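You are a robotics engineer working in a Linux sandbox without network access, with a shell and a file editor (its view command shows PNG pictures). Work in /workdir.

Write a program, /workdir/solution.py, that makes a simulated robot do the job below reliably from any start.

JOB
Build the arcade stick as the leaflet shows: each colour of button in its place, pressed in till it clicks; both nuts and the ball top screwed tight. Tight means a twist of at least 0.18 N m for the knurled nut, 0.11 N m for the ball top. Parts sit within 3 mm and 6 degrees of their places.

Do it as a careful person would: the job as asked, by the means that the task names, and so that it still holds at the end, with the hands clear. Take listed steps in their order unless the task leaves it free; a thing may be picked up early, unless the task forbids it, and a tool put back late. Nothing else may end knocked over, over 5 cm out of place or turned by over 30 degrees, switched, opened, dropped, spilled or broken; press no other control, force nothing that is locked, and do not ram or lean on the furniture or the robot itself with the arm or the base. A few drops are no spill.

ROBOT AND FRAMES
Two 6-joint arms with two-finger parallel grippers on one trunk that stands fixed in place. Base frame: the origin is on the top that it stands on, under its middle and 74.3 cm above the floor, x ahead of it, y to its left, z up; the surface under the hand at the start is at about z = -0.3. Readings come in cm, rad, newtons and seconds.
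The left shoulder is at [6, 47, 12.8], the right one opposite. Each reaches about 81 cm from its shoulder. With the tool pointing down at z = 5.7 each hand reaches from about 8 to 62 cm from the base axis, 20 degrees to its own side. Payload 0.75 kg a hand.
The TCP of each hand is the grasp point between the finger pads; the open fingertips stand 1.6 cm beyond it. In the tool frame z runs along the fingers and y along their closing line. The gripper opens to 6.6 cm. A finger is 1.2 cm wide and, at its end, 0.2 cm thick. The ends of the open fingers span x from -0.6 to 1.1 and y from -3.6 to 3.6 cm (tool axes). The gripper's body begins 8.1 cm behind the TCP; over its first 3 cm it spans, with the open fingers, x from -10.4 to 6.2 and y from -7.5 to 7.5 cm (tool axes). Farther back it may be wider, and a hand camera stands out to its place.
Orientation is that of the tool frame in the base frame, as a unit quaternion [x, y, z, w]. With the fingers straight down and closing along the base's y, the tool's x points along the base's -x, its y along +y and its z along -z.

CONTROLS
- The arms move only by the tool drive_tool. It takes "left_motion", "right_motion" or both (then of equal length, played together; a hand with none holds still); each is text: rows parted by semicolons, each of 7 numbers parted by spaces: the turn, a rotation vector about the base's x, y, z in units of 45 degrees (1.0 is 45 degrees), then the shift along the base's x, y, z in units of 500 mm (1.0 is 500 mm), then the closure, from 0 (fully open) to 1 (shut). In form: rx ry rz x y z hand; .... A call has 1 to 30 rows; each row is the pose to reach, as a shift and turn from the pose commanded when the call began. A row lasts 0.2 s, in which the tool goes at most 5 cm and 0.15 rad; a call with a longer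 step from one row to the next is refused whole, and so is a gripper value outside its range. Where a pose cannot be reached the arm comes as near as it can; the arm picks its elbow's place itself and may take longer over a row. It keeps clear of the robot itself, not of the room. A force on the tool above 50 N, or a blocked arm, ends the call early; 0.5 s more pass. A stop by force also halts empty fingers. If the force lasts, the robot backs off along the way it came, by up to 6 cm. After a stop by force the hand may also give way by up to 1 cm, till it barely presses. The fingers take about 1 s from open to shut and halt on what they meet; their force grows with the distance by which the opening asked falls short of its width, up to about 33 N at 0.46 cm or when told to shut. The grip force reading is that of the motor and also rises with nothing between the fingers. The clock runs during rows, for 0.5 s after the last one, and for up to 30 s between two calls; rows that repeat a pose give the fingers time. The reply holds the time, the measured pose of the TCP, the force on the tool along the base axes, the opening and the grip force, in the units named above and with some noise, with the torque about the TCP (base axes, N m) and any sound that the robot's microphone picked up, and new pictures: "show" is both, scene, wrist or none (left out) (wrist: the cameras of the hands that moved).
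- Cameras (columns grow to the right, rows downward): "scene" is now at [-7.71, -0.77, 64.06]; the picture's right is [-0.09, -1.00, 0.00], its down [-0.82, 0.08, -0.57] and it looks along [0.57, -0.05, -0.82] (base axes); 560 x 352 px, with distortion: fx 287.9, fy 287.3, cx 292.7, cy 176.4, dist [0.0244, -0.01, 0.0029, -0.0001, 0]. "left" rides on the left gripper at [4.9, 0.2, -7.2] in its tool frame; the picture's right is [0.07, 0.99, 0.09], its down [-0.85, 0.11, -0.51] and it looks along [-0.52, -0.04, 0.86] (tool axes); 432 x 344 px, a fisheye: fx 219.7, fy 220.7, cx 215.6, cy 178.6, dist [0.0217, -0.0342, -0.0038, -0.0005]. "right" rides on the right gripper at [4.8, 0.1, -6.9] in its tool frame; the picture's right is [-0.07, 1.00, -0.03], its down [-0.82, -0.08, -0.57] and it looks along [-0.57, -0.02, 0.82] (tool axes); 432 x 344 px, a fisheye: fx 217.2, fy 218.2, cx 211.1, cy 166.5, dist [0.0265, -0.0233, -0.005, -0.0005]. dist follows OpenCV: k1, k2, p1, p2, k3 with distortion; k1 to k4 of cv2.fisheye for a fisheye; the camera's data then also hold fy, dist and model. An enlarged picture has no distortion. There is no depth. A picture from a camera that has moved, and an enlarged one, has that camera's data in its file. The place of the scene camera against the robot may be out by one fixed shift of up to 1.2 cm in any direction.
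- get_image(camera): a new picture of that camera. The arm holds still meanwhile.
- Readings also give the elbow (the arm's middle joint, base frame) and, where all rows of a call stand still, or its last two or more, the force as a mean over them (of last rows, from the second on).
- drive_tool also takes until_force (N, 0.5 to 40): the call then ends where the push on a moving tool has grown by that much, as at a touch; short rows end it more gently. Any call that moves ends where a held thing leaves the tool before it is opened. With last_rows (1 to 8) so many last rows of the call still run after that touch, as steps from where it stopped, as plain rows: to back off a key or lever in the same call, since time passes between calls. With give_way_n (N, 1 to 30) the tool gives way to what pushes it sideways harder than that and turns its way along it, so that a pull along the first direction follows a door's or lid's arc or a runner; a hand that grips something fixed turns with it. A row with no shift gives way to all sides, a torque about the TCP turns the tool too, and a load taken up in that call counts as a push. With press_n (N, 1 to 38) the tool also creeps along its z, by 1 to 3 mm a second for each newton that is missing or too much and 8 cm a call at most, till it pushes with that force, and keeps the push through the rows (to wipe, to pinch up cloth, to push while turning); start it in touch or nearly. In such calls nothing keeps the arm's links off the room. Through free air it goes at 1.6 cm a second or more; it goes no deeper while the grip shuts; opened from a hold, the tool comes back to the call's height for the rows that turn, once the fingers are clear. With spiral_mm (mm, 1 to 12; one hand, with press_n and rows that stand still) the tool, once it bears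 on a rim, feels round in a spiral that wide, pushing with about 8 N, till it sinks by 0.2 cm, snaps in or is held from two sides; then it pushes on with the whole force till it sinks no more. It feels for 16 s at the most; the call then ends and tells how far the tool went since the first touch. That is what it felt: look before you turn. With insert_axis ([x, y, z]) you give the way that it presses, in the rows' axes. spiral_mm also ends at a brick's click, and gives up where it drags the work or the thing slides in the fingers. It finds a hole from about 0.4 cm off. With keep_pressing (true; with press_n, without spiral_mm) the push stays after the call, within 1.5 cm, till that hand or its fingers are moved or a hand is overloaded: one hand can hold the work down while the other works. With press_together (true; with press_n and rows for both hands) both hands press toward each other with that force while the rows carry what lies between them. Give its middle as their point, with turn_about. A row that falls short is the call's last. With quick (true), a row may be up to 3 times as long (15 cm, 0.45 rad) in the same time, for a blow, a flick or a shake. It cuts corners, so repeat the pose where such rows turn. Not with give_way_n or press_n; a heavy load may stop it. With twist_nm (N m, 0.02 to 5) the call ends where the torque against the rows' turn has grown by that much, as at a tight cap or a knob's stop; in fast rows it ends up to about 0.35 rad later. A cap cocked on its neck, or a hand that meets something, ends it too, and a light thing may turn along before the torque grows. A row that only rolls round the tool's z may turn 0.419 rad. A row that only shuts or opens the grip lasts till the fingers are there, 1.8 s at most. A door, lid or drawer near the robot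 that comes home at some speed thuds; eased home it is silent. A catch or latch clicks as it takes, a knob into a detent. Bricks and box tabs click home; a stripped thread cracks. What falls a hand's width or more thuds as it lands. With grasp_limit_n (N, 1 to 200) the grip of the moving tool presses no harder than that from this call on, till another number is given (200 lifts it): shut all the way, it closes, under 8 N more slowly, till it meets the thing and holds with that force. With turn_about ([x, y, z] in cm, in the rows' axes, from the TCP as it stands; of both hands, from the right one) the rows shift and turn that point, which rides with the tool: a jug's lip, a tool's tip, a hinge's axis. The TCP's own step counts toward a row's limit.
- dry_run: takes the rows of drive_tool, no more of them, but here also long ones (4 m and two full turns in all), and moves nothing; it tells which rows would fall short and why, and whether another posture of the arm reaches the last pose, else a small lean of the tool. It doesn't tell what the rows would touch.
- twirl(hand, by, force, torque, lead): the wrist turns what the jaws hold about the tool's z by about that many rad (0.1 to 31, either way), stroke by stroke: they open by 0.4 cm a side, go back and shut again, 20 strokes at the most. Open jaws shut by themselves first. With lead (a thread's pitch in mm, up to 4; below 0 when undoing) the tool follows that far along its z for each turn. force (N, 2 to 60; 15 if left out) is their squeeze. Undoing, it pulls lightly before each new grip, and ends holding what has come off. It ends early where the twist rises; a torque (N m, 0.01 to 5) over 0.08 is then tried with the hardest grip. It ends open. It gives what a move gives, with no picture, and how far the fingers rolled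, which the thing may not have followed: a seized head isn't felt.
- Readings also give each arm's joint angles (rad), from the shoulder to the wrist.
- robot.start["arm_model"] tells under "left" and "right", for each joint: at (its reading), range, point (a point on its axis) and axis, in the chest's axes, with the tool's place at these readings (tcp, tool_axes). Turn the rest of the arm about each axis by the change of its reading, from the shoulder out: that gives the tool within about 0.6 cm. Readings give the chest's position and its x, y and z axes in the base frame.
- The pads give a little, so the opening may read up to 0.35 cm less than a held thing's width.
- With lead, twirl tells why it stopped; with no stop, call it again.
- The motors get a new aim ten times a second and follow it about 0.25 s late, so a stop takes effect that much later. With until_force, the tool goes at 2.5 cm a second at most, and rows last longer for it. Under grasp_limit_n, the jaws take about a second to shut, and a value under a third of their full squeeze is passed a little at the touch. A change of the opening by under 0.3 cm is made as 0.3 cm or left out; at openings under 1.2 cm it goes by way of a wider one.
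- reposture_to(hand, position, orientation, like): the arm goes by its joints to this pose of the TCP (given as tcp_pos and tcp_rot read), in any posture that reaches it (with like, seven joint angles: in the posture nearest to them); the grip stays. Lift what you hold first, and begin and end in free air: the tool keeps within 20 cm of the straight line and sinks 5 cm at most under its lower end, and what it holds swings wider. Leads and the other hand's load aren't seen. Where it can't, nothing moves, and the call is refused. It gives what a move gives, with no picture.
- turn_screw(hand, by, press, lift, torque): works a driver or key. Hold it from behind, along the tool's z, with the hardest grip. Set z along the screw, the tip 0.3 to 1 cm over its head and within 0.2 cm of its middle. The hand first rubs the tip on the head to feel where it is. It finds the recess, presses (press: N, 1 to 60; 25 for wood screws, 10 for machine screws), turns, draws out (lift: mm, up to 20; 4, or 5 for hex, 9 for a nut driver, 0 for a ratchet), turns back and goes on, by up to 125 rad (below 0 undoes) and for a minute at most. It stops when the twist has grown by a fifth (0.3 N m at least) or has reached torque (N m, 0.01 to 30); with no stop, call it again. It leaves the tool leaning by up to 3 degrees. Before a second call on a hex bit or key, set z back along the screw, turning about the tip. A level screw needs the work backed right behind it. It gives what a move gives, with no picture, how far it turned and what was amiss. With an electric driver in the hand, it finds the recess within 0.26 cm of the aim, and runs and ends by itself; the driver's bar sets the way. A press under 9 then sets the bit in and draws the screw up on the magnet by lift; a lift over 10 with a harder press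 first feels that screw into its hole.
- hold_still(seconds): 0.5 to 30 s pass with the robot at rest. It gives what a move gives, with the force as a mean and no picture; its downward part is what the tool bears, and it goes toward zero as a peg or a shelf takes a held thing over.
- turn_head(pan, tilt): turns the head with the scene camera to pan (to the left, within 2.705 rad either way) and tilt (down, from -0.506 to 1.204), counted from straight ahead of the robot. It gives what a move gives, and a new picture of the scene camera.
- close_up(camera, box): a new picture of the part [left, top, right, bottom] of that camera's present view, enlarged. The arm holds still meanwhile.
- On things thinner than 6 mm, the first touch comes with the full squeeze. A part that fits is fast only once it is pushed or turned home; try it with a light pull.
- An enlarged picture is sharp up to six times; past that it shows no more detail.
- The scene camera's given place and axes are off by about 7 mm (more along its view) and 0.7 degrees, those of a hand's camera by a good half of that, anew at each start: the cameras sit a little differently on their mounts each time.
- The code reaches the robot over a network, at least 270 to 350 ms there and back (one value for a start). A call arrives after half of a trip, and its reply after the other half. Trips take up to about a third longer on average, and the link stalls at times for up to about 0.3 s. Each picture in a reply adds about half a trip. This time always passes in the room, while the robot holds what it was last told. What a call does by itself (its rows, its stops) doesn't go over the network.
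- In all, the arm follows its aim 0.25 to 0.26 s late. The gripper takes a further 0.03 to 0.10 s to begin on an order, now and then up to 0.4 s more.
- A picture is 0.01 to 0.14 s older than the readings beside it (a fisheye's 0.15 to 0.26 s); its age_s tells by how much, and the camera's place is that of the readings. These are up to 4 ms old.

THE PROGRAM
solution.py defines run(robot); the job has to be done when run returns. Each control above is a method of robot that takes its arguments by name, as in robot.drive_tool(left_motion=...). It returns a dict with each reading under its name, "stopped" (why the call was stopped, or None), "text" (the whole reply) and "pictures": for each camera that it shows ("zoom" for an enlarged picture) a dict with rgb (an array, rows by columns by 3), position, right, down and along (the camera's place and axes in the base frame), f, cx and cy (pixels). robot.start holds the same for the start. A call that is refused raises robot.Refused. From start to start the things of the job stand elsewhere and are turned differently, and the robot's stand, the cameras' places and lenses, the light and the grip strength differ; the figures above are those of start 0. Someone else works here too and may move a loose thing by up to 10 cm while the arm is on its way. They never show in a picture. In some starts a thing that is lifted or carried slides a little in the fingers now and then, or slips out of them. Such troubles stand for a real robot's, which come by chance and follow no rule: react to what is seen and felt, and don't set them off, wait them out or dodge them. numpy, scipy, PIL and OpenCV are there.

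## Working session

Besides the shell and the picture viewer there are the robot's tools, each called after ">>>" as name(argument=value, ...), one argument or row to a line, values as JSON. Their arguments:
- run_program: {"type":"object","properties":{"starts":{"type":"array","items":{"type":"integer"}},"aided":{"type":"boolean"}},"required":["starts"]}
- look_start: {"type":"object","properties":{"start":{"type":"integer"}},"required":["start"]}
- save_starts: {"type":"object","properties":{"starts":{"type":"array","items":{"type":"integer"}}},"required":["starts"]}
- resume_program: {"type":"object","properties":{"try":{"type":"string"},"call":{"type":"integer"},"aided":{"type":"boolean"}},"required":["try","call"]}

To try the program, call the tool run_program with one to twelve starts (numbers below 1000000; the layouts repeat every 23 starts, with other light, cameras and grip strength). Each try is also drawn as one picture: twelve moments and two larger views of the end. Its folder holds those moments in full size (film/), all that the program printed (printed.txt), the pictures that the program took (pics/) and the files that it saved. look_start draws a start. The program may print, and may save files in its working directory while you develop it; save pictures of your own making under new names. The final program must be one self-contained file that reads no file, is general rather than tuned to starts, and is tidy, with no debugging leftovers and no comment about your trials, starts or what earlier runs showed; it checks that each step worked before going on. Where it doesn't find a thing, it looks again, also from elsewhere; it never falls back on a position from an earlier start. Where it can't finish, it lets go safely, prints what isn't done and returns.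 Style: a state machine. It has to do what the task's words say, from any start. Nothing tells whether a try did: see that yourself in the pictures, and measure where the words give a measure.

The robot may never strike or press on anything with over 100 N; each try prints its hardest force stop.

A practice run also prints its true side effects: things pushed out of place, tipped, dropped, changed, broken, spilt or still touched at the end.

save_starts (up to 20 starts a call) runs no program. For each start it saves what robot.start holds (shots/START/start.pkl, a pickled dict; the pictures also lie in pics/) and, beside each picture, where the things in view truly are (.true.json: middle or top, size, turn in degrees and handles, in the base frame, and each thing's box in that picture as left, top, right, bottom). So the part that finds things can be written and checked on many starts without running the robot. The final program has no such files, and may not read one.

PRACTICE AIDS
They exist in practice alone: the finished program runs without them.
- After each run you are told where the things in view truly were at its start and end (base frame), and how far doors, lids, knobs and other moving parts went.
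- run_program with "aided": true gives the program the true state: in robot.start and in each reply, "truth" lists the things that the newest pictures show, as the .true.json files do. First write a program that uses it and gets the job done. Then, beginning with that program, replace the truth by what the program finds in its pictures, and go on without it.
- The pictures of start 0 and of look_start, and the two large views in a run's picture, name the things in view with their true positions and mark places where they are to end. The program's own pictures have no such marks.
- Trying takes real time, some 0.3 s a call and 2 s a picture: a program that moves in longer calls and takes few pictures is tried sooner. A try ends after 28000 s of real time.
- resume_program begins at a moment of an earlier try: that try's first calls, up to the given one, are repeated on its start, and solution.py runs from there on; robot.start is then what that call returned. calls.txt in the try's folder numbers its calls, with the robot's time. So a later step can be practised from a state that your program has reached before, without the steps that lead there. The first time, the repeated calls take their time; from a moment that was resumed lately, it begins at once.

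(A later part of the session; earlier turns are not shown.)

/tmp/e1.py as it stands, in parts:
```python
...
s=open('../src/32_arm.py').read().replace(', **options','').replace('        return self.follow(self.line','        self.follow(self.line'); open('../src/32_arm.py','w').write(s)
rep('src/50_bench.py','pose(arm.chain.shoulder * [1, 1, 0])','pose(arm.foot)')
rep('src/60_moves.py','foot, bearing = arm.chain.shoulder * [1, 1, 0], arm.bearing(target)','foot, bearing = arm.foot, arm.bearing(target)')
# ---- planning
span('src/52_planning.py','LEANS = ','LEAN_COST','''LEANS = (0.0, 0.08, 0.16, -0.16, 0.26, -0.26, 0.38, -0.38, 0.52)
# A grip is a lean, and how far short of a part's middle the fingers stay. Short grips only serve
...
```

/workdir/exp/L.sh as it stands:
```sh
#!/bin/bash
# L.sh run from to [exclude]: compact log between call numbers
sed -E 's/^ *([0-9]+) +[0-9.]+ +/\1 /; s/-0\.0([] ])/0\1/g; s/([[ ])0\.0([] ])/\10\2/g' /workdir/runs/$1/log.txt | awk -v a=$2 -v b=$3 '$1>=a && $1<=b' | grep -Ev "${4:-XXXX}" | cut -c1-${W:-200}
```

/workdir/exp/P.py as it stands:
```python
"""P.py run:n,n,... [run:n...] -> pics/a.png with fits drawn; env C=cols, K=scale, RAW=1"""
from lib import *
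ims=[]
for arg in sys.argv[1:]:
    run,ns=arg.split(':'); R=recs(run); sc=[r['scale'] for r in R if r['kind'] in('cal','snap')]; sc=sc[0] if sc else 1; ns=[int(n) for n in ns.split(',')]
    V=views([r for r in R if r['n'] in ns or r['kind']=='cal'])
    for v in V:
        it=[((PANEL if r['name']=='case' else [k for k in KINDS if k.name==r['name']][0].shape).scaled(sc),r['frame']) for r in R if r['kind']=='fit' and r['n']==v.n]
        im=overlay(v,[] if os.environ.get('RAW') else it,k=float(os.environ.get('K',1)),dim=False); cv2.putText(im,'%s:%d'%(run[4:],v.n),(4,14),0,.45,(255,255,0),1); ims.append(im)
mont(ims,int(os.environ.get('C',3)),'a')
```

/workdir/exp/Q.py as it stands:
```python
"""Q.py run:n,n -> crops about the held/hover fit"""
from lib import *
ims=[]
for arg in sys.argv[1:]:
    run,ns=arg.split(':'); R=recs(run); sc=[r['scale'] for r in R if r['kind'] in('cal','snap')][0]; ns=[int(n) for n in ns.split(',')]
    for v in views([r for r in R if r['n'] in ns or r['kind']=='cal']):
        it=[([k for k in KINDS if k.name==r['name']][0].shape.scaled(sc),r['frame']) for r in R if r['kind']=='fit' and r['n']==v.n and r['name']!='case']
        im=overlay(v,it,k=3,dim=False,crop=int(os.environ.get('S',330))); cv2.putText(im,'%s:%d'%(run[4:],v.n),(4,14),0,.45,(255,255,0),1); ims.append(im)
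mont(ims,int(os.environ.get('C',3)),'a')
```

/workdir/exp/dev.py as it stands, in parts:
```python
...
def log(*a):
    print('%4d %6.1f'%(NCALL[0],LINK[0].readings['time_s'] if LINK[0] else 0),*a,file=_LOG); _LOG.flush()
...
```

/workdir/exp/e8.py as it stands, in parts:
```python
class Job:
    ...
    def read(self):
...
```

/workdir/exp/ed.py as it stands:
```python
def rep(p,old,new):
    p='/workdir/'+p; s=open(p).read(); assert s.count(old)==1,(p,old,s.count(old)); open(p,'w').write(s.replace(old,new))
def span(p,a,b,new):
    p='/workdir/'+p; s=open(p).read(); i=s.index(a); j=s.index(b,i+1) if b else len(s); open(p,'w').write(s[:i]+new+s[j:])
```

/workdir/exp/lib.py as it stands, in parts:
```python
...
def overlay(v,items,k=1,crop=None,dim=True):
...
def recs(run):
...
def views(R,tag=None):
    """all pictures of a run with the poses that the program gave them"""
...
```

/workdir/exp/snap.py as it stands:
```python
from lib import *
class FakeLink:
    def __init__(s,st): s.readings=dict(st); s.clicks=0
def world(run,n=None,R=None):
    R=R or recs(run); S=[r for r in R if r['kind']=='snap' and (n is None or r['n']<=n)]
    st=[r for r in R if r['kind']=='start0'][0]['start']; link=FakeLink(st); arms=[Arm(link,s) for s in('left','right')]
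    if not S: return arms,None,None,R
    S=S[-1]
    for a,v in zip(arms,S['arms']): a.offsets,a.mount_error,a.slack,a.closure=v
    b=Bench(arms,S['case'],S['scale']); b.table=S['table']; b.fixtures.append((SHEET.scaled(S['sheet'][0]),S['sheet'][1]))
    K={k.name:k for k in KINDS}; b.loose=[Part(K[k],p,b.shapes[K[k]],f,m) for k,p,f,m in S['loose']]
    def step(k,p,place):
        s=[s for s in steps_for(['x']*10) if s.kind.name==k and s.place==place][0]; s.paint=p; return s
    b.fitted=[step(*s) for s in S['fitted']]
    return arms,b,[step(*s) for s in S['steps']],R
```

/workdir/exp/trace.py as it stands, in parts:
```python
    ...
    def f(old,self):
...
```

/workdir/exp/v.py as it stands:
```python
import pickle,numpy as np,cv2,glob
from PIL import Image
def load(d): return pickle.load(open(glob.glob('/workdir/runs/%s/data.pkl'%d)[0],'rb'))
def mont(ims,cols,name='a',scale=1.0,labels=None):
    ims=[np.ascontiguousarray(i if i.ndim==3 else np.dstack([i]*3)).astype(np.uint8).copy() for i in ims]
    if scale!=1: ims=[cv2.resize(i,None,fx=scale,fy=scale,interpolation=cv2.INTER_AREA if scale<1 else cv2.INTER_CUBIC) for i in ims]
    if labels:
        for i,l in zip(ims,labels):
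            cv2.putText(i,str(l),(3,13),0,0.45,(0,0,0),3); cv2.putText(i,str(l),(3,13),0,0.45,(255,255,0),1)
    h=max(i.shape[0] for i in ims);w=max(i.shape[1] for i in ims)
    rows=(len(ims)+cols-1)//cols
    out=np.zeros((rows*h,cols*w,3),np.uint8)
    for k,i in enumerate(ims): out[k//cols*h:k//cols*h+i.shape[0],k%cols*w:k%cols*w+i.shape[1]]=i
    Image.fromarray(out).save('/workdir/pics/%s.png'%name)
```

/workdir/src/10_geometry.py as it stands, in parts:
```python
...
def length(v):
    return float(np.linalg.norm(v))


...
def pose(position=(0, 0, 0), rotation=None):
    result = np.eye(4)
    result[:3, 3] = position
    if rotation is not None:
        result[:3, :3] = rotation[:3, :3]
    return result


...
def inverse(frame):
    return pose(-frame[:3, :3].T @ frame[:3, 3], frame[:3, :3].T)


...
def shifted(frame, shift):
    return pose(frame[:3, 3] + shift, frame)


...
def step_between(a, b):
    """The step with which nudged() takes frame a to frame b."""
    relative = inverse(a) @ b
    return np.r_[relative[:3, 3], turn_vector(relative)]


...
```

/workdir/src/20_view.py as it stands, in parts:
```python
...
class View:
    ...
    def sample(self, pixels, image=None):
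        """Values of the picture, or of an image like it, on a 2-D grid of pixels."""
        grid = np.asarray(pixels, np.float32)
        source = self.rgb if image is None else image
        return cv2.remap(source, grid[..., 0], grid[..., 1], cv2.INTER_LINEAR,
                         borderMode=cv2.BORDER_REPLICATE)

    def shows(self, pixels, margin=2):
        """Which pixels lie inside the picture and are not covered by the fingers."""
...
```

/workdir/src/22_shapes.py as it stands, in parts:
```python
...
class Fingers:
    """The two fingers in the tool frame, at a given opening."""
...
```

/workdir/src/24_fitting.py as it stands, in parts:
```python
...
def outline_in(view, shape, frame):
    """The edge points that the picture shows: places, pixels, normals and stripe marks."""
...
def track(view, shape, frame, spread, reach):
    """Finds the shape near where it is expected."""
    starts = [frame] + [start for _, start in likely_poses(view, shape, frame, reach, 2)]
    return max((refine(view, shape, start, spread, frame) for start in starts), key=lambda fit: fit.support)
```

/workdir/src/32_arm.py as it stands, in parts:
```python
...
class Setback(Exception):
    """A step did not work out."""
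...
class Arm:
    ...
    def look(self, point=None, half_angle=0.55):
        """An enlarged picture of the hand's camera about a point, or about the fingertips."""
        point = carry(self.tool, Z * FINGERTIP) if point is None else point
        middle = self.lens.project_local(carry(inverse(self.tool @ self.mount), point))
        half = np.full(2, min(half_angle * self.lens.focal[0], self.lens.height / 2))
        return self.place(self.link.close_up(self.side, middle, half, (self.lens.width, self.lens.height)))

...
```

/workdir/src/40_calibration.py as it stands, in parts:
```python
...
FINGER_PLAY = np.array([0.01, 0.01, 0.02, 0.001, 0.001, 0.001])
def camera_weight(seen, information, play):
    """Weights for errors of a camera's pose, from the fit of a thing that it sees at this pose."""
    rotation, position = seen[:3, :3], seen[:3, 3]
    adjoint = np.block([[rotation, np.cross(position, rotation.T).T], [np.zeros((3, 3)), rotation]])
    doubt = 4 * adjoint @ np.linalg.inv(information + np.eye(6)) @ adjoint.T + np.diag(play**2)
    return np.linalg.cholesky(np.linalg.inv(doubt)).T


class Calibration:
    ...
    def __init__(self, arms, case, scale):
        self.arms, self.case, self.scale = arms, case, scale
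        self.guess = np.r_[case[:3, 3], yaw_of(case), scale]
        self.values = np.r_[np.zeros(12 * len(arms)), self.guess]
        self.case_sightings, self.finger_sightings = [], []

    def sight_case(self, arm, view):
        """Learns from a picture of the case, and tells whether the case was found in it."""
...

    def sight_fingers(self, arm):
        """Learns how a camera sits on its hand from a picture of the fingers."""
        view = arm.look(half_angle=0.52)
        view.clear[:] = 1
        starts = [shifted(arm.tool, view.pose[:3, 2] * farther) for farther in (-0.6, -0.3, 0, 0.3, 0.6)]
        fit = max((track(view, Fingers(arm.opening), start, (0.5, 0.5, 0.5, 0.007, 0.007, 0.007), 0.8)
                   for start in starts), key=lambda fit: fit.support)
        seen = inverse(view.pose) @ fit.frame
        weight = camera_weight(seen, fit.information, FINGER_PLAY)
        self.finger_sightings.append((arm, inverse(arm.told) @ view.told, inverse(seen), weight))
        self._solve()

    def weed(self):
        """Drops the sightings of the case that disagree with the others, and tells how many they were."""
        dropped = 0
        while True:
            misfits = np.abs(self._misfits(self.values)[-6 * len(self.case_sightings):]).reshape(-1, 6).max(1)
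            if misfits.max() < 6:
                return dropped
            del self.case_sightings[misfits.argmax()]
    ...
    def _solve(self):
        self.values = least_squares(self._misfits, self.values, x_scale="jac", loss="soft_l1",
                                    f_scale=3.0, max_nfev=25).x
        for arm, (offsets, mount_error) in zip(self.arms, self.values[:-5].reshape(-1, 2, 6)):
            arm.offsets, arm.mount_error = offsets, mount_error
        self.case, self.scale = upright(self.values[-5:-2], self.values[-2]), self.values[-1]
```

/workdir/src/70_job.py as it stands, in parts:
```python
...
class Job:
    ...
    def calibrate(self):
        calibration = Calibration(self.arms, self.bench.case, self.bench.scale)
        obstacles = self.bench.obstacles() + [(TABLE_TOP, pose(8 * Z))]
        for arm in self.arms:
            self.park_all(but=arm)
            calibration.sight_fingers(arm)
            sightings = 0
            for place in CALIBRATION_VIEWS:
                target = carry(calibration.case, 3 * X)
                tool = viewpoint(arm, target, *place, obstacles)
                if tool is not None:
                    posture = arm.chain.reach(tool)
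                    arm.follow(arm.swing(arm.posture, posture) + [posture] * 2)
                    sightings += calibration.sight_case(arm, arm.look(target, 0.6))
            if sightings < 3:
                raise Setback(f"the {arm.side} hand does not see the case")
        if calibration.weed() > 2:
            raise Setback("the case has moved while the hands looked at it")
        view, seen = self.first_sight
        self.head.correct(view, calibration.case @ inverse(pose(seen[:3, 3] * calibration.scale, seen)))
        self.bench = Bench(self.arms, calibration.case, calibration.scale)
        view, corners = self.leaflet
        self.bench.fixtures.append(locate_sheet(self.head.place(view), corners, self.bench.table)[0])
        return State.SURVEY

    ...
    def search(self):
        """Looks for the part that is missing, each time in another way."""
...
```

View /workdir/pics/a.png

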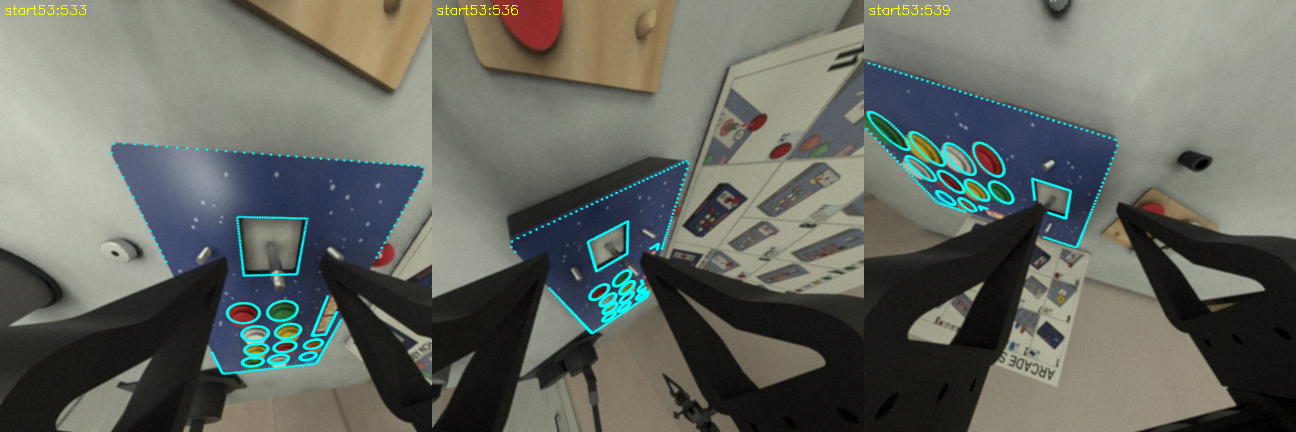

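```bash
cd /workdir; W=100 exp/L.sh 030_start61 88 215 "case |dry_run|sway|sink 8|sink 6|trim" | head -75
```

```text
88 settle 1 [0.9 -0.5 -0.5]
89 settle 1 [-0.4 -0.3 -0.1]
92 held 0.50 [0.9 1.2 -1.5 -0.4 -0.4 0] open 2.54/2.77
94 held 0.48 [0 0 0.0 0 0.0 0] open 2.54/2.77
94 sight miss [0.8 1.1 0] z 1.62 
95 settle 1 [-0.7 0.6 -0.4]
96 held 0.50 [0 0 0 0.0 0 0.0] open 2.54/2.77
96 sight miss [1.0 -0.6 0] z 0.36 
107 amends [1.6 0.8 -4.7]
110 SETBACK insert the small button catches on its way in
113 held 0.52 [0 0 0 0.0 0 0.0] open 2.54/2.77
113 sight miss [0.7 0.4 0] z 1.40 
114 settle 1 [0 0.1 1.5]
115 held 0.47 [-0.1 0 0 0 0 0] open 2.54/2.77
115 sight miss [0 -0.2 0] z 0.55 
124 amends [2.1 1.1 -6.1]
127 SETBACK insert the small button catches on its way in
131 SETBACK insert the small button has tipped in the fingers
134 settle 1 [-0.7 -0.4 0.9]
137 STEP blue small button right cost 0 lean -0.00  r 25 44
139 hover 0.77 [3.1 8.3 -4.8 -0.2 0.3 0]
140 settle 1 [0.3 -0.8 -1.0]
143 >> drive_tool ['stopped in row 3 (right hand): the force on the tool passed its limit at 50 N (t
143 SETBACK grasp a move was stopped: stopped in row 3 (right hand): the force on the tool passed it
145 STEP blue small button right cost 0 lean -0.00  r 25 44
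147 hover 0.67 [0.9 1.2 -4.7 -0.1 0.2 0]
148 settle 1 [-0.8 -1.8 -2.1]
149 settle 1 [-0.8 -1.1 -0.7]
152 held 0.65 [2.0 1.7 -3.6 -0.4 0.1 0] open 2.52/2.77
154 held 0.61 [0.1 0.1 0 0 0 0] open 2.52/2.77
154 sight miss [1.9 2.1 0] z 1.34 
155 settle 1 [-0.2 -1.0 -0.3]
156 held 0.62 [0 0.0 0 0 0 0] open 2.52/2.77
156 sight miss [0.4 0.9 0] z 0.39 
165 amends [1.4 2.1 -4.3]
168 SETBACK insert the small button catches on its way in
171 held 0.51 [-0.1 0 0 0 0 0] open 2.51/2.77
171 sight miss [1.6 1.2 0] z 1.34 
172 settle 1 [-0.1 -0.1 1.5]
173 held 0.52 [0 0 0 0 0 0.0] open 2.51/2.77
173 sight miss [0 0.1 0] z 0.54 
180 amends [0.9 1.3 -2.8]
184 amends [2.2 3.3 -6.8]
187 SETBACK insert the small button catches on its way in
191 SETBACK insert the small button has tipped in the fingers
194 settle 1 [-0.8 -1.0 -1.0]
197 STEP blue small button right cost 0 lean -0.00  r 25 44
199 hover 0.76 [7.6 2.8 -5.0 -0.1 0.1 0]
200 settle 1 [0.6 0.4 -0.8]
201 settle 1 [0.5 -0.3 1.8]
204 held 0.70 [2.6 1.9 -4.0 0.1 0.5 0] open 2.57/2.77
206 held 0.67 [-0.1 0 0 0 0 0] open 2.57/2.77
206 sight miss [7.0 1.2 0] z 1.41 
207 settle 1 [0.1 0.5 0.7]
208 held 0.70 [0 0 0 0 0 0.0] open 2.57/2.77
208 sight miss [0 -0.6 0] z 0.46 
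```

```bash
cd /workdir/exp; C=4 S=300 python3 Q.py 030_start61:87,92,96,115,139,147,152,156; cd ..; W=100 exp/L.sh 030_start61 10 87 "dry_run" | cut -c1-130;  W=100 exp/L.sh 030_start61 209 262 "case |dry_run|>>" | cut -c1-70
```

```text
31 misfit 5.1
31 calibrated scale 0.990 table -0.32 ['blu', 'ora', 'gre', 'yel', 'red', 'pla', 'red', 'pla', 'yel'
77 survey 18 shaf-bla 96 (44,17); joys-pla 94 (27,38); ball-red 93 (46,36); knur-pla 89 (45,12); lar
85 STEP blue small button right cost 1.3 lean -0.16  r 15 44
87 hover 0.77 [-1.6 8.6 -4.9 -0.2 0.1 0]
209 trim 6 miss [0.8 0.1 0] z 0.08 F 0
210 trim 0 miss [-0.1 -0.4 0] z 0.07 F -1
211 trim 0 miss [-0.1 -0.4 0] z 0.06 F 2
212 sink 6 miss [0 0.2 0] z -0.23 F 3
213 sink 6 miss [-0.3 0.2 0] z -0.45 F 4
214 sink 6 miss [-0.1 0.3 0] z -0.74 F 2
215 sink 6 miss [-0.1 0.6 0] z -0.95 F 3
216 release miss [-0.8 0.4 0] z -1.07
220 CHECK -0.10 panel z 4.51 
223 SETBACK press something is in the hand's way
227 STEP orange small button right cost 0 lean -0.00  r 52 42
229 hover 0.83 [0.9 -2.8 -1.8 -0.3 0 0.0]
230 settle 1 [0.5 -0.1 0]
233 settle 3 [-0.9 0.1 -1.5]
236 held 0.55 [1.9 1.8 -3.4 0.3 1.9 0] open 2.47/2.77
238 held 0.75 [-0.3 0 -1.1 -0.1 0.2 0] open 2.47/2.77
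238 sight miss [-2.0 -11.1 0] z 1.27 
239 settle 1 [0.2 -0.6 -1.1]
240 held 0.72 [0.1 -0.1 0.1 0 0.1 0] open 2.47/2.77
240 sight miss [0.2 0.5 0] z 0.28 
241 trim 4 miss [-0.3 -1.5 0] z 0.18 F 2
242 trim 2 miss [-0.4 -0.2 0] z 0.17 F 3
243 trim 2 miss [-0.2 0.1 0] z 0.13 F 2
244 trim 1 miss [0.6 0.7 0] z 0.11 F 0
245 sink 6 miss [0.4 0.8 0] z -0.22 F 1
246 sink 6 miss [0.4 0.6 0] z -0.42 F 4
247 sink 6 miss [0.2 0.5 0] z -0.61 F 4
248 sink 6 miss [0 0.2 0] z -0.80 F 4
249 release miss [-0.2 0.1 0] z -0.77
253 CHECK 0.18 panel z 4.50 
259 settle 5 [0.8 -1.5 2.9]
260 SETBACK press a move was stopped: stopped in row 6 (right hand): t
```

View /workdir/pics/a.png

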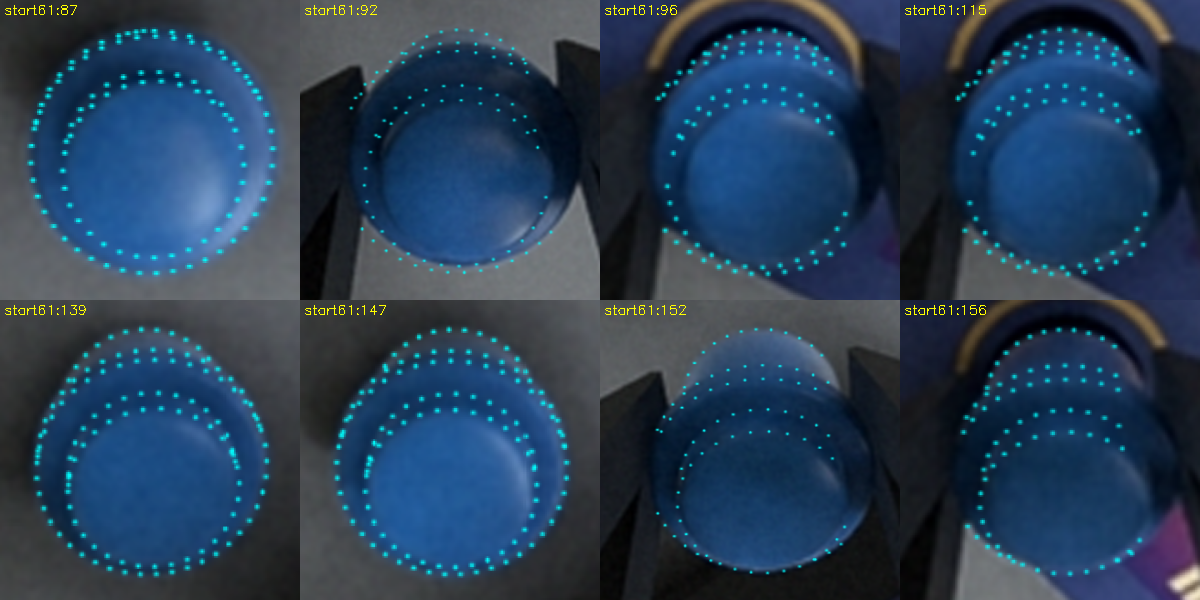

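```bash
cd /workdir; sed -n 1,25p src/40_calibration.py; sed -n 52,83p src/40_calibration.py; grep -n -A42 "^class Fingers" src/22_shapes.py | cut -d- -f2-; cd exp; cat > g48.py <<'EOF'
from snap import *
for d in sorted(sum([glob.glob('../runs/%s_*'%a) for a in sys.argv[1:]],[])):
    run=d.split('/')[-1]; arms,b,_,R=world(run); L=open(d+'/log.txt').read()
    hz={'left':[],'right':[]}
    for l in L.split('\n'):
        if ' STEP ' in l: side='left' if ' left ' in l else 'right'; first=True; bt='button' in l
        m=re.search(r'held \S+ \[(\S+) (\S+) (\S+)',l)
        if m and first: hz[side].append([float(m[i]) for i in (1,2,3)]); first=False
    print(run[:3]+run[9:],re.search(r'misfit (\S+)',L)[1],*['%s h%s |'%((a.mount_error[:3]*10).round().astype(int),np.median(hz[a.side],0).round().astype(int) if hz[a.side] else '') for a in arms])
EOF
python3 g48.py 028 030
```

```text
# --------------------------------------------------------------------------
# Calibration: joint offsets, camera mounts, and the case's pose and size
# --------------------------------------------------------------------------

OFFSET_DOUBT = np.radians([1.8, 1.2, 1.6, 3.5, 2.2, 3.0])
MOUNT_DOUBT = np.array([0.35, 0.35, 0.5, 0.007, 0.007, 0.007])
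ARM_PLAY = np.array([0.05, 0.05, 0.05, 0.0025, 0.0025, 0.0025])
FINGER_PLAY = np.array([0.01, 0.01, 0.02, 0.001, 0.001, 0.001])


def camera_weight(seen, information, play):
    """Weights for errors of a camera's pose, from the fit of a thing that it sees at this pose."""
    rotation, position = seen[:3, :3], seen[:3, 3]
    adjoint = np.block([[rotation, np.cross(position, rotation.T).T], [np.zeros((3, 3)), rotation]])
    doubt = 4 * adjoint @ np.linalg.inv(information + np.eye(6)) @ adjoint.T + np.diag(play**2)
    return np.linalg.cholesky(np.linalg.inv(doubt)).T


class Calibration:
    """Makes the hands' sightings of the case, and of their own fingers, agree."""

    def __init__(self, arms, case, scale):
        self.arms, self.case, self.scale = arms, case, scale
        self.guess = np.r_[case[:3, 3], yaw_of(case), scale]
        self.values = np.r_[np.zeros(12 * len(arms)), self.guess]
    def weed(self):
        """Drops the sightings of the case that disagree with the others, and tells how many they were."""
        dropped = 0
        while True:
            misfits = np.abs(self._misfits(self.values)[-6 * len(self.case_sightings):]).reshape(-1, 6).max(1)
            if misfits.max() < 6:
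                return dropped
            del self.case_sightings[misfits.argmax()]
            dropped += 1
            self._solve()

    def _misfits(self, values):
        errors = dict(zip(self.arms, values[:-5].reshape(-1, 2, 6)))
        case, scale = upright(values[-5:-2], values[-2]), values[-1]
        misfits = [(values[-5:] - self.guess) / [1.5, 1.5, 1.0, 0.03, 0.04]]
        for offsets, mount_error in errors.values():
            misfits += [offsets / OFFSET_DOUBT, mount_error / MOUNT_DOUBT]
        for arm, mount, camera, weight in self.finger_sightings:
            misfits.append(weight @ step_between(camera, nudged(mount, errors[arm][1])))
        for arm, joints, mount, nominal, weight in self.case_sightings:
            offsets, mount_error = errors[arm]
            by_arm = nudged(arm.chain.forward(joints + offsets) @ mount, mount_error)
            by_sight = case @ inverse(pose(nominal[:3, 3] * scale, nominal))
            misfits.append(weight @ step_between(by_sight, by_arm))
        return np.concatenate(misfits)

    def _solve(self):
        self.values = least_squares(self._misfits, self.values, x_scale="jac", loss="soft_l1",
                                    f_scale=3.0, max_nfev=25).x
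        for arm, (offsets, mount_error) in zip(self.arms, self.values[:-5].reshape(-1, 2, 6)):
            arm.offsets, arm.mount_error = offsets, mount_error
        self.case, self.scale = upright(self.values[-5:-2], self.values[-2]), self.values[-1]
141:class Fingers:
    """The two fingers in the tool frame, at a given opening."""

    # Points of one finger: x, the distance outward from its gripping face, z.
    LINES = np.array([[[0.65, 0.0, 1.60], [-0.20, 0.0, 1.60]],
                      [[-0.52, 0.14, 1.51], [-0.93, 0.14, -1.39]],
                      [[0.85, 0.14, 1.51], [1.43, 1.44, -1.39]]])
    BODY = np.array([[0.85, 0.0, 1.6], [-0.4, 0.0, 1.6], [0.85, 0.12, 1.6], [-0.4, 0.12, 1.6],
                     [3.1, 0.0, -4.3], [-1.1, 0.0, -4.3], [3.1, 2.1, -4.3], [-1.1, 2.1, -4.3],
                     [3.1, 0.0, -6.5], [-1.1, 0.0, -6.5], [3.1, 2.1, -6.5], [-1.1, 2.1, -6.5]])

    def __init__(self, opening):
        self.opening = opening

    def both(self, points):
        return [(points + Y * self.opening / 2) * [1, side, 1] for side in (1, -1)]

    def edges(self, eye):
        counts = (10, 24, 24)
        points = np.vstack([np.linspace(a, b, n) for (a, b), n in zip(self.LINES, counts)])
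        along = np.repeat(unit(self.LINES[:, 1] - self.LINES[:, 0]), counts, axis=0)
        points = np.vstack(self.both(points))
        return points, np.vstack([along, along * [1, -1, 1]]), np.zeros(len(points), bool)
02823 1.5 [-4  5 -3] h[0 0 0] | [ 3  2 -2] h[ 0  0 -1] |
02824 1.5 [-5 -2 -3] h[1 0 0] | [ 1 -1  3] h[ 1  0 -1] |
02825 5.3 [2 2 1] h[1 0 0] | [ 0  2 -5] h[1 0 0] |
02826 1.5 [-3  5  2] h[0 0 0] | [-1  1 -6] h[1 0 0] |
02827 2.1 [-2  2  0] h[0 0 0] | [-3  6  5] h[ 1  0 -1] |
02828 1.4 [-2 -4  1] h[0 0 0] | [1 1 2] h[1 0 0] |
02830 12.2 [ 1 -1 -4] h[0 0 0] | [-2  1 -4] h[ 1  0 -1] |
02832 1.3 [0 3 1] h[0 0 0] | [-3  1  4] h[0 0 0] |
02833 1.7 [ 1 -1 -9] h[0 0 1] | [-2  3 -1] h[ 1  0 -1] |
02835 1.5 [ 5  1 -2] h[1 0 0] | [3 5 7] h[0 0 0] |
02837 1.6 [-3  1 -6] h[0 0 0] | [-2 -1  0] h[ 1  0 -1] |
02842 1.7 [-3  4 -3] h[0 1 0] | [ 1 -1  6] h[ 2  0 -1] |
03047 1.3 [-1  3  3] h[0 0 0] | [-5  3  2] h[ 1  0 -1] |
03052 1.6 [-3 -2  2] h[0 0 0] | [-1 -3  5] h[ 1  0 -2] |
03053 1.7 [-3 -5  5] h[0 0 1] | [-3  1  2] h[ 0  0 -1] |
03054 1.4 [-4 -1  1] h[0 0 0] | [-1  2 -2] h[ 1  0 -1] |
03055 1.4 [1 5 2] h[ 0  0 -1] | [-3  1  3] h[0 0 0] |
03056 1.5 [ 1 -1 -2] h[0 0 0] | [-2 -1 -4] h[ 1  0 -1] |
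03057 1.3 [ 0 -5  5] h[0 0 0] | [-2  1  1] h[ 1  0 -2] |
03060 1.6 [ 1 -6  0] h[0 0 0] | [0 0 3] h[ 2  0 -2] |
03061 5.1 [-5 -2  1] h[0 0 0] | [ 6 -1 -2] h[ 1  2 -3] |
03063 1.7 [-2 -2 -4] h[0 0 0] | [-2 -2  1] h[ 1  0 -1] |
03064 1.9 [-2  1 -8] h[ 1  0 -1] | [-6  4 -2] h[0 0 0] |
03065 1.9 [-1 -1  1] h[0 0 0] | [0 5 2] h[ 0  0 -1] |
```

```bash
cd /workdir/exp; sed -n 40,68p lib.py; cat > g49.py <<'EOF'
"""replay finger sightings"""
from snap import *
def finger_views(run):
    R=recs(run); V=views([r for r in R if r['n']<45],'calibrate'); seen={}
    for v in V:
        if hasattr(v,'side') and v.side not in seen: seen[v.side]=v
    return seen
if __name__=='__main__':
  ims=[]
  for run in sys.argv[1:]:
    for side,v in finger_views(run).items():
        v.clear[:]=1; F=Fingers(v.opening)
        fits=[track(v,F,shifted(v.tool,v.pose[:3,2]*f),(0.5,0.5,0.5,.007,.007,.007),0.8) for f in (-.6,-.3,0,.3,.6)]
        print(run,side,[('%.2f'%f.support,(step_between(v.tool,f.frame)[:3]*10).round().astype(int).tolist()) for f in fits])
        ims.append(overlay(v,[(F,max(fits,key=lambda f:f.support).frame)],dim=False))
  mont(ims,2,'a')
EOF
python3 g49.py 030_start61
```

```text
def recs(run):
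    d=glob.glob('/workdir/runs/%s'%run)[0]; out=[]
    with open(d+'/rec.pkl','rb') as f:
        while True:
            try: out.append(pickle.load(f))
            except Exception: break
    files=sorted(glob.glob(d+'/pics/*_zoom.png'),key=lambda f:int(f.split('/')[-1].split('_')[0])); files=iter(files[-sum(r['kind']=='call' and 'zoom' in r['pics'] for r in out):])
    for r in out:
        r['dir']=d
        if r['kind']=='call' and 'zoom' in r['pics']: r['file']=next(files,None)
    return out
def view_of(r,cam='zoom'):
    p=dict(r['pics'][cam]); p['rgb']=np.array(Image.open(r['file']).convert('RGB')); return View(p)
def views(R,tag=None):
    """all pictures of a run with the poses that the program gave them"""
    sp={r['n']:r['pose'] for r in R[::-1] if r['kind']=='sview'}
    placed={r['n']:r for r in R if r['kind']=='view'}; fix=[r['fix'] for r in R if r['kind']=='cal']; out=[]
    for r in R:
        if r['kind']=='call' and 'zoom' in r['pics'] and (tag is None or r['tag'].startswith(tag)):
            v=view_of(r); v.r=r; v.n=r['n']; v.tag=r['tag']
            if r['n'] in placed:
                p=placed[r['n']]; v.pose=p['pose']; v.tool=p['tool']; v.opening=p['opening']; v.side=p['side']
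                for f in Fingers(p['opening']).both(Fingers.BODY): v.cover(carry(p['tool'],f))
            elif r['n'] in sp: v.pose=sp[r['n']]
            elif fix: v.pose=fix[0]@v.told
            out.append(v)
    return out
import os
if os.path.exists('/workdir/pics/a.png') and not os.environ.get('KEEP'): os.remove('/workdir/pics/a.png')
030_start61 left [('0.95', [0, 6, -1]), ('0.95', [0, 6, -1]), ('0.95', [0, 6, -1]), ('0.76', [-1, 5, 2]), ('0.67', [-2, 8, 3])]
030_start61 right [('0.59', [-1, -5, -3]), ('0.85', [0, -6, -1]), ('0.85', [0, -6, -1]), ('0.69', [-4, -4, 8]), ('0.74', [-4, -3, 10])]
```

View /workdir/pics/a.png

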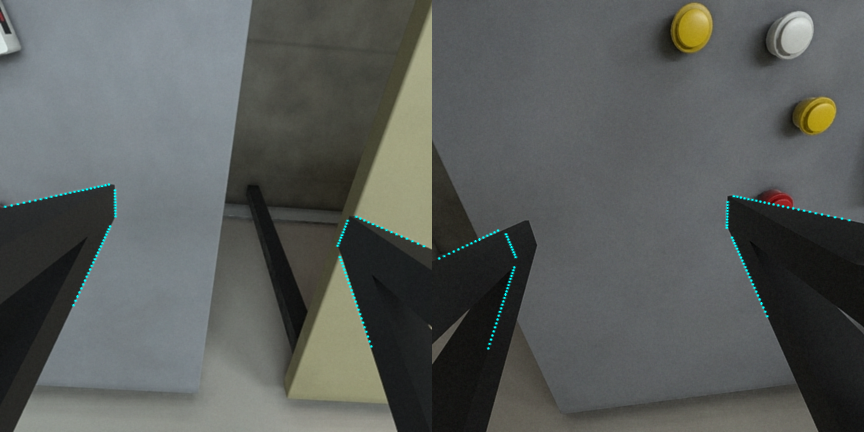

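```bash
cd /workdir/exp; cat > g50.py <<'EOF'
from g49 import *
def dark(v,F,frame):
    pts,px,nm,_=outline_in(v,F,frame)
    a,b=(v.sample((px+s*2.5*nm)[:,None])[:,0].mean(1) for s in(1,-1)); ok=v.shows(px)
    return (np.abs(np.log((a+5)/(b+5)))>0.35)[ok].mean()
bad=[];ims=[]
for d in sorted(sum([glob.glob('../runs/%s_*'%a) for a in sys.argv[1:]],[])):
    run=d.split('/')[-1]
    for side,v in finger_views(run).items():
        v.clear[:]=1; F=Fingers(v.opening)
        fits=[track(v,F,shifted(v.tool,v.pose[:3,2]*f),(0.5,0.5,0.5,.007,.007,.007),0.9) for f in np.arange(-1.2,1.3,.3)]
        sc=sorted([(f.support*dark(v,F,f.frame),f.support,f) for f in fits],key=lambda x:-x[0]); b=sc[0]
        o=[s for s in sc if length(step_between(b[2].frame,s[2].frame)[:3])>.25]
        bad.append((round(b[0],2),round(b[1],2),round(o[0][0],2) if o else 0,run[:3]+run[9:]+side[0],(step_between(v.tool,b[2].frame)[:3]*10).round().astype(int).tolist(),v,b[2]))
bad.sort(key=lambda x:x[0]); print(len(bad),'median',bad[len(bad)//2][0])
for b in bad[:6]: print(*b[:5])
print('margins',sorted((round(float(b[0]-b[2]),2),b[3]) for b in bad)[:6])
mont([overlay(b[5],[(Fingers(b[5].opening),b[6].frame)],dim=False)[130:400] for b in bad[:3]],3,'a')
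EOF
timeout 570 python3 g50.py 025 028 029 030
```

```text
84 median 0.91
0.63 0.98 0.45 02518l [-5, 2, -4]
0.63 0.83 0.53 02826l [6, 3, 0]
0.65 0.99 0.6 02823l [3, 3, 5]
0.72 0.95 0.52 0256l [-3, 4, 6]
0.77 0.96 0.33 02517l [3, -1, -4]
0.77 0.88 0.48 02517r [5, -4, -6]
margins [(0.05, '02823l'), (0.1, '02826l'), (0.15, '03056l'), (0.17, '0294l'), (0.18, '02518l'), (0.19, '02514l')]
```

View /workdir/pics/a.png

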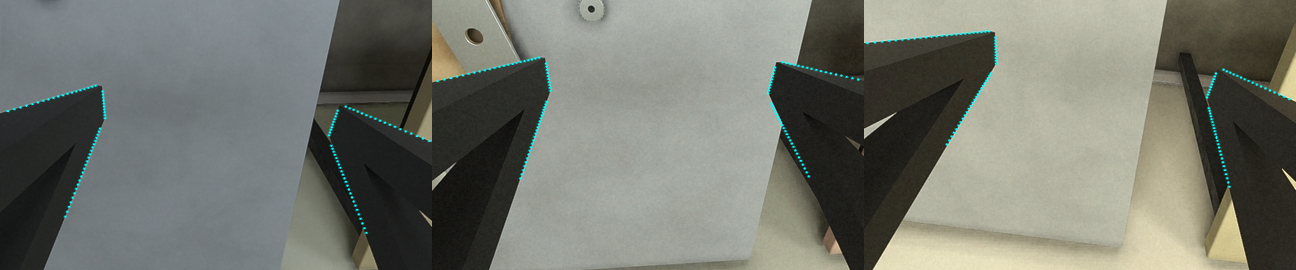

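```bash
cd /workdir/exp; cat > _e.py <<'EOF'
from ed import *
C='src/40_calibration.py'; J='src/70_job.py'
rep(C,'''        self.case_sightings, self.finger_sightings = [], []
''','''        self.case_sightings, self.finger_sightings = [], {}
        self.finger_merits = dict.fromkeys(arms, 0.0)
''')
span(C,'    def sight_fingers(','    def weed(','''    def sight_fingers(self, arm):
        """Learns how a camera sits on its hand, if a new picture shows the fingers better than those before."""
        view, fingers = arm.look(half_angle=0.52), Fingers(arm.opening)
        view.clear[:] = 1

        def merit(fit):
            return fit.support * contrast_share(view, fingers, fit.frame)

        starts = [shifted(arm.tool, view.pose[:3, 2] * farther) for farther in np.linspace(-1.5, 1.5, 11)]
        fit = max((track(view, fingers, start, (0.5, 0.5, 0.5, 0.007, 0.007, 0.007), 0.9) for start in starts),
                  key=merit)
        if merit(fit) > self.finger_merits[arm]:
            self.finger_merits[arm] = merit(fit)
            seen = inverse(view.pose) @ fit.frame
            weight = camera_weight(seen, fit.information, FINGER_PLAY)
            self.finger_sightings[arm] = inverse(arm.told) @ view.told, inverse(seen), weight
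            self._solve()

''')
rep(C,'for arm, mount, camera, weight in self.finger_sightings:','for arm, (mount, camera, weight) in self.finger_sightings.items():')
rep(C,'''class Calibration:''','''def contrast_share(view, shape, frame):
    """The share of a shape's edge points that have dark on one side and light on the other."""
    _, pixels, normals, _ = outline_in(view, shape, frame)
    sides = view.sample(pixels[:, None] + normals[:, None] * [[2.5], [-2.5]]).mean(2) + 5
    shown = view.shows(pixels)
    return float((shown & (sides.max(1) > 1.4 * sides.min(1))).sum() / max(shown.sum(), 1))


class Calibration:''')
rep(J,'''                    sightings += calibration.sight_case(arm, arm.look(target, 0.6))
            if sightings < 3:
                raise Setback(f"the {arm.side} hand does not see the case")
''','''                    sightings += calibration.sight_case(arm, arm.look(target, 0.6))
                    if calibration.finger_merits[arm] < 0.85:
                        calibration.sight_fingers(arm)
            if sightings < 3 or calibration.finger_merits[arm] < 0.55:
                raise Setback(f"the {arm.side} hand does not see the case and its own fingers")
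''')
EOF
python3 _e.py; cd ..; W=105 exp/L.sh 030_start55 445 492 "case |dry_run"; echo; W=105 exp/L.sh 030_start56 366 420 "case |dry_run|trim|settle"
```

```text
445 held 0.75 [0 0 0.1 0 0 0] open 5.03/5.09
445 sight miss [1.8 0.7 0.1] z 0.43 TRUE [-1.9 -0.6] z [4.9, 5.8] tilt 0
446 trim 6 miss [0.1 1.6 0.1] z 0.32 F 5
447 trim 5 miss [0.1 -1.8 0.1] z -0.11 F 2
448 trim 0 miss [0.2 -0.4 -0.2] z -0.10 F 1
448 release miss [0.2 -0.4 -0.2] z -0.10
452 CHECK 0.08 panel z 4.44 TRUE [0.2 0.5] z [3.6, 4.4] tilt 0
452 STEP mounting plate left cost 2.4 lean -0.00  r 41 55
454 hover 0.99 [-4.4 -1.1 -2.2 0.3 0.4 0]
455 settle 1 [-0.6 -0.2 -0.1]
456 settle 1 [-0.4 -0.3 0.1]
458 >> drive_tool ['stopped in row 6 (left hand): the held thing left the tool; the commanded pose is now
458 SETBACK grasp a move was stopped: stopped in row 6 (left hand): the held thing left the tool; the com
465 search 6 shaf-bla 96 (38,33); dust-red 87 (33,11); ball-red 85 (14,-29); knur-pla 84 (8,30); moun-pla
465 STEP mounting plate left cost 3.9 lean 0.26  r 41 55
467 hover 0.98 [-4.4 0.2 -1.6 0.3 0.5 -0.2]
469 settle 2 [-0.9 0 -0.8]
470 settle 1 [0.9 -0.4 0.3]
473 held 0.85 [-0.3 0.2 0.1 -0.3 -0.2 0.1] open 5.84/5.91
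474 >> drive_tool ['stopped in row 13 (left hand): the held thing left the tool; the commanded pose is no
474 SETBACK insert a move was stopped: stopped in row 13 (left hand): the held thing left the tool; the c
481 search 6 moun-pla 96 (36,8); shaf-bla 96 (38,33); dust-red 87 (33,11); ball-red 85 (14,-29); knur-pla
481 SETBACK choose no hand can bring the mounting plate to its place
484 search 5 shaf-bla 96 (38,33); dust-red 87 (33,11); ball-red 85 (14,-29); knur-pla 84 (8,30); knur-pla
492 search 6 moun-pla 96 (37,8); shaf-bla 96 (38,33); dust-red 87 (33,11); ball-red 85 (14,-29); knur-pla
492 SETBACK choose no hand can bring the mounting plate to its place

366 sink 6 miss [-0.1 0.4 0] z -0.36 F -2
367 sink 6 miss [-0.3 -0.7 0] z -0.54 F 2
368 sink 6 miss [-1.0 0.4 0] z -0.70 F -0
369 sink 6 miss [-1.0 -0.4 0] z -1.05 F -1
370 release miss [-0.9 -0.7 0] z -1.18
374 CHECK 0.32 panel z 5.44 TRUE [-1.4 0.2] z [3.2, 6.4] tilt 0
378 >> drive_tool ['heard: snap']
378 push 12.0 [-5.9 -5.9 15.0] [-0.3 -0.3 -1.1] CLICK
380 STEP green large button right cost 2.9 lean -0.26  r 14 40
382 hover 0.76 [3.0 3.2 -2.1 0.1 0.3 0]
387 held 0.83 [1.5 -0.1 -3.5 0 -2.1 0] open 3.50/3.66
389 SETBACK insert the large button has tipped in the fingers
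397 >> drive_tool ['stopped in row 4 (right hand): the force on the tool passed its limit at 50 N (the re
397 SETBACK set_down a move was stopped: stopped in row 4 (right hand): the force on the tool passed its 
400 SETBACK insert the large button has tipped in the fingers
406 STEP green large button right cost 0 lean -0.00  r 26 40
408 hover 0.71 [5.0 -0.4 -3.5 0 -0.1 -33.7]
413 held 0.67 [1.6 0 -1.8 0.8 0.2 0] open 3.50/3.66
415 held 0.64 [-0.1 0 0 0 0 0] open 3.50/3.66
415 sight miss [-0.2 0.8 0] z 1.32 
417 held 0.61 [-0.1 0 0 0 0 0] open 3.50/3.66
417 sight miss [0.3 -0.2 0] z 0.35 
```

```bash
cd /workdir/exp; cat > T.py <<'EOF'
"""T.py run name from to: true states of a thing near the hand"""
from lib import *
R=recs(sys.argv[1]); last=None
for r in R:
    if r['kind']=='call' and r.get('truth') and int(sys.argv[3])<=r['n']<=int(sys.argv[4]):
        T=[t for t in r['truth'] if sys.argv[2] in t['name']]
        if not T: continue
        d=lambda t:min(length((np.array(t['centre'])-r['st'][s+'_tcp_pos'])) for s in('left','right'))
        t=min(T,key=d); x=(t['centre'],t.get('foot_top_z'),t.get('tilt'))
        if x!=last: print(r['n'],*x,'d %.1f'%d(t))
        last=x
EOF
python3 T.py 030_start56 large 380 415; python3 T.py 030_start55 plate 450 492; K=0.8 C=4 python3 P.py 030_start56:387,389,400 030_start55:454,467,473,480,481
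```

```text
382 [37.8, -17.3, 4.7] [3.1, 6.3] 0 d 38.0
389 [42.5, -21.8, 4.7] [3.1, 6.3] 0 d 7.2
408 [37.8, -17.3, 4.7] [3.1, 6.3] 0 d 19.2
413 [42.5, -21.8, 4.7] [3.1, 6.3] 0 d 18.9
452 [37.1, 20.2, 1.1] [0.8, 1.3] 0 d 25.1
462 [36.9, 20.6, 1.1] [0.8, 1.3] 0 d 46.5
473 [36.9, 20.5, 3.8] [3.5, 4.1] 0 d 1.2
479 [36.8, 8.6, -0.6] [-0.8, -0.3] 0 d 57.7
```

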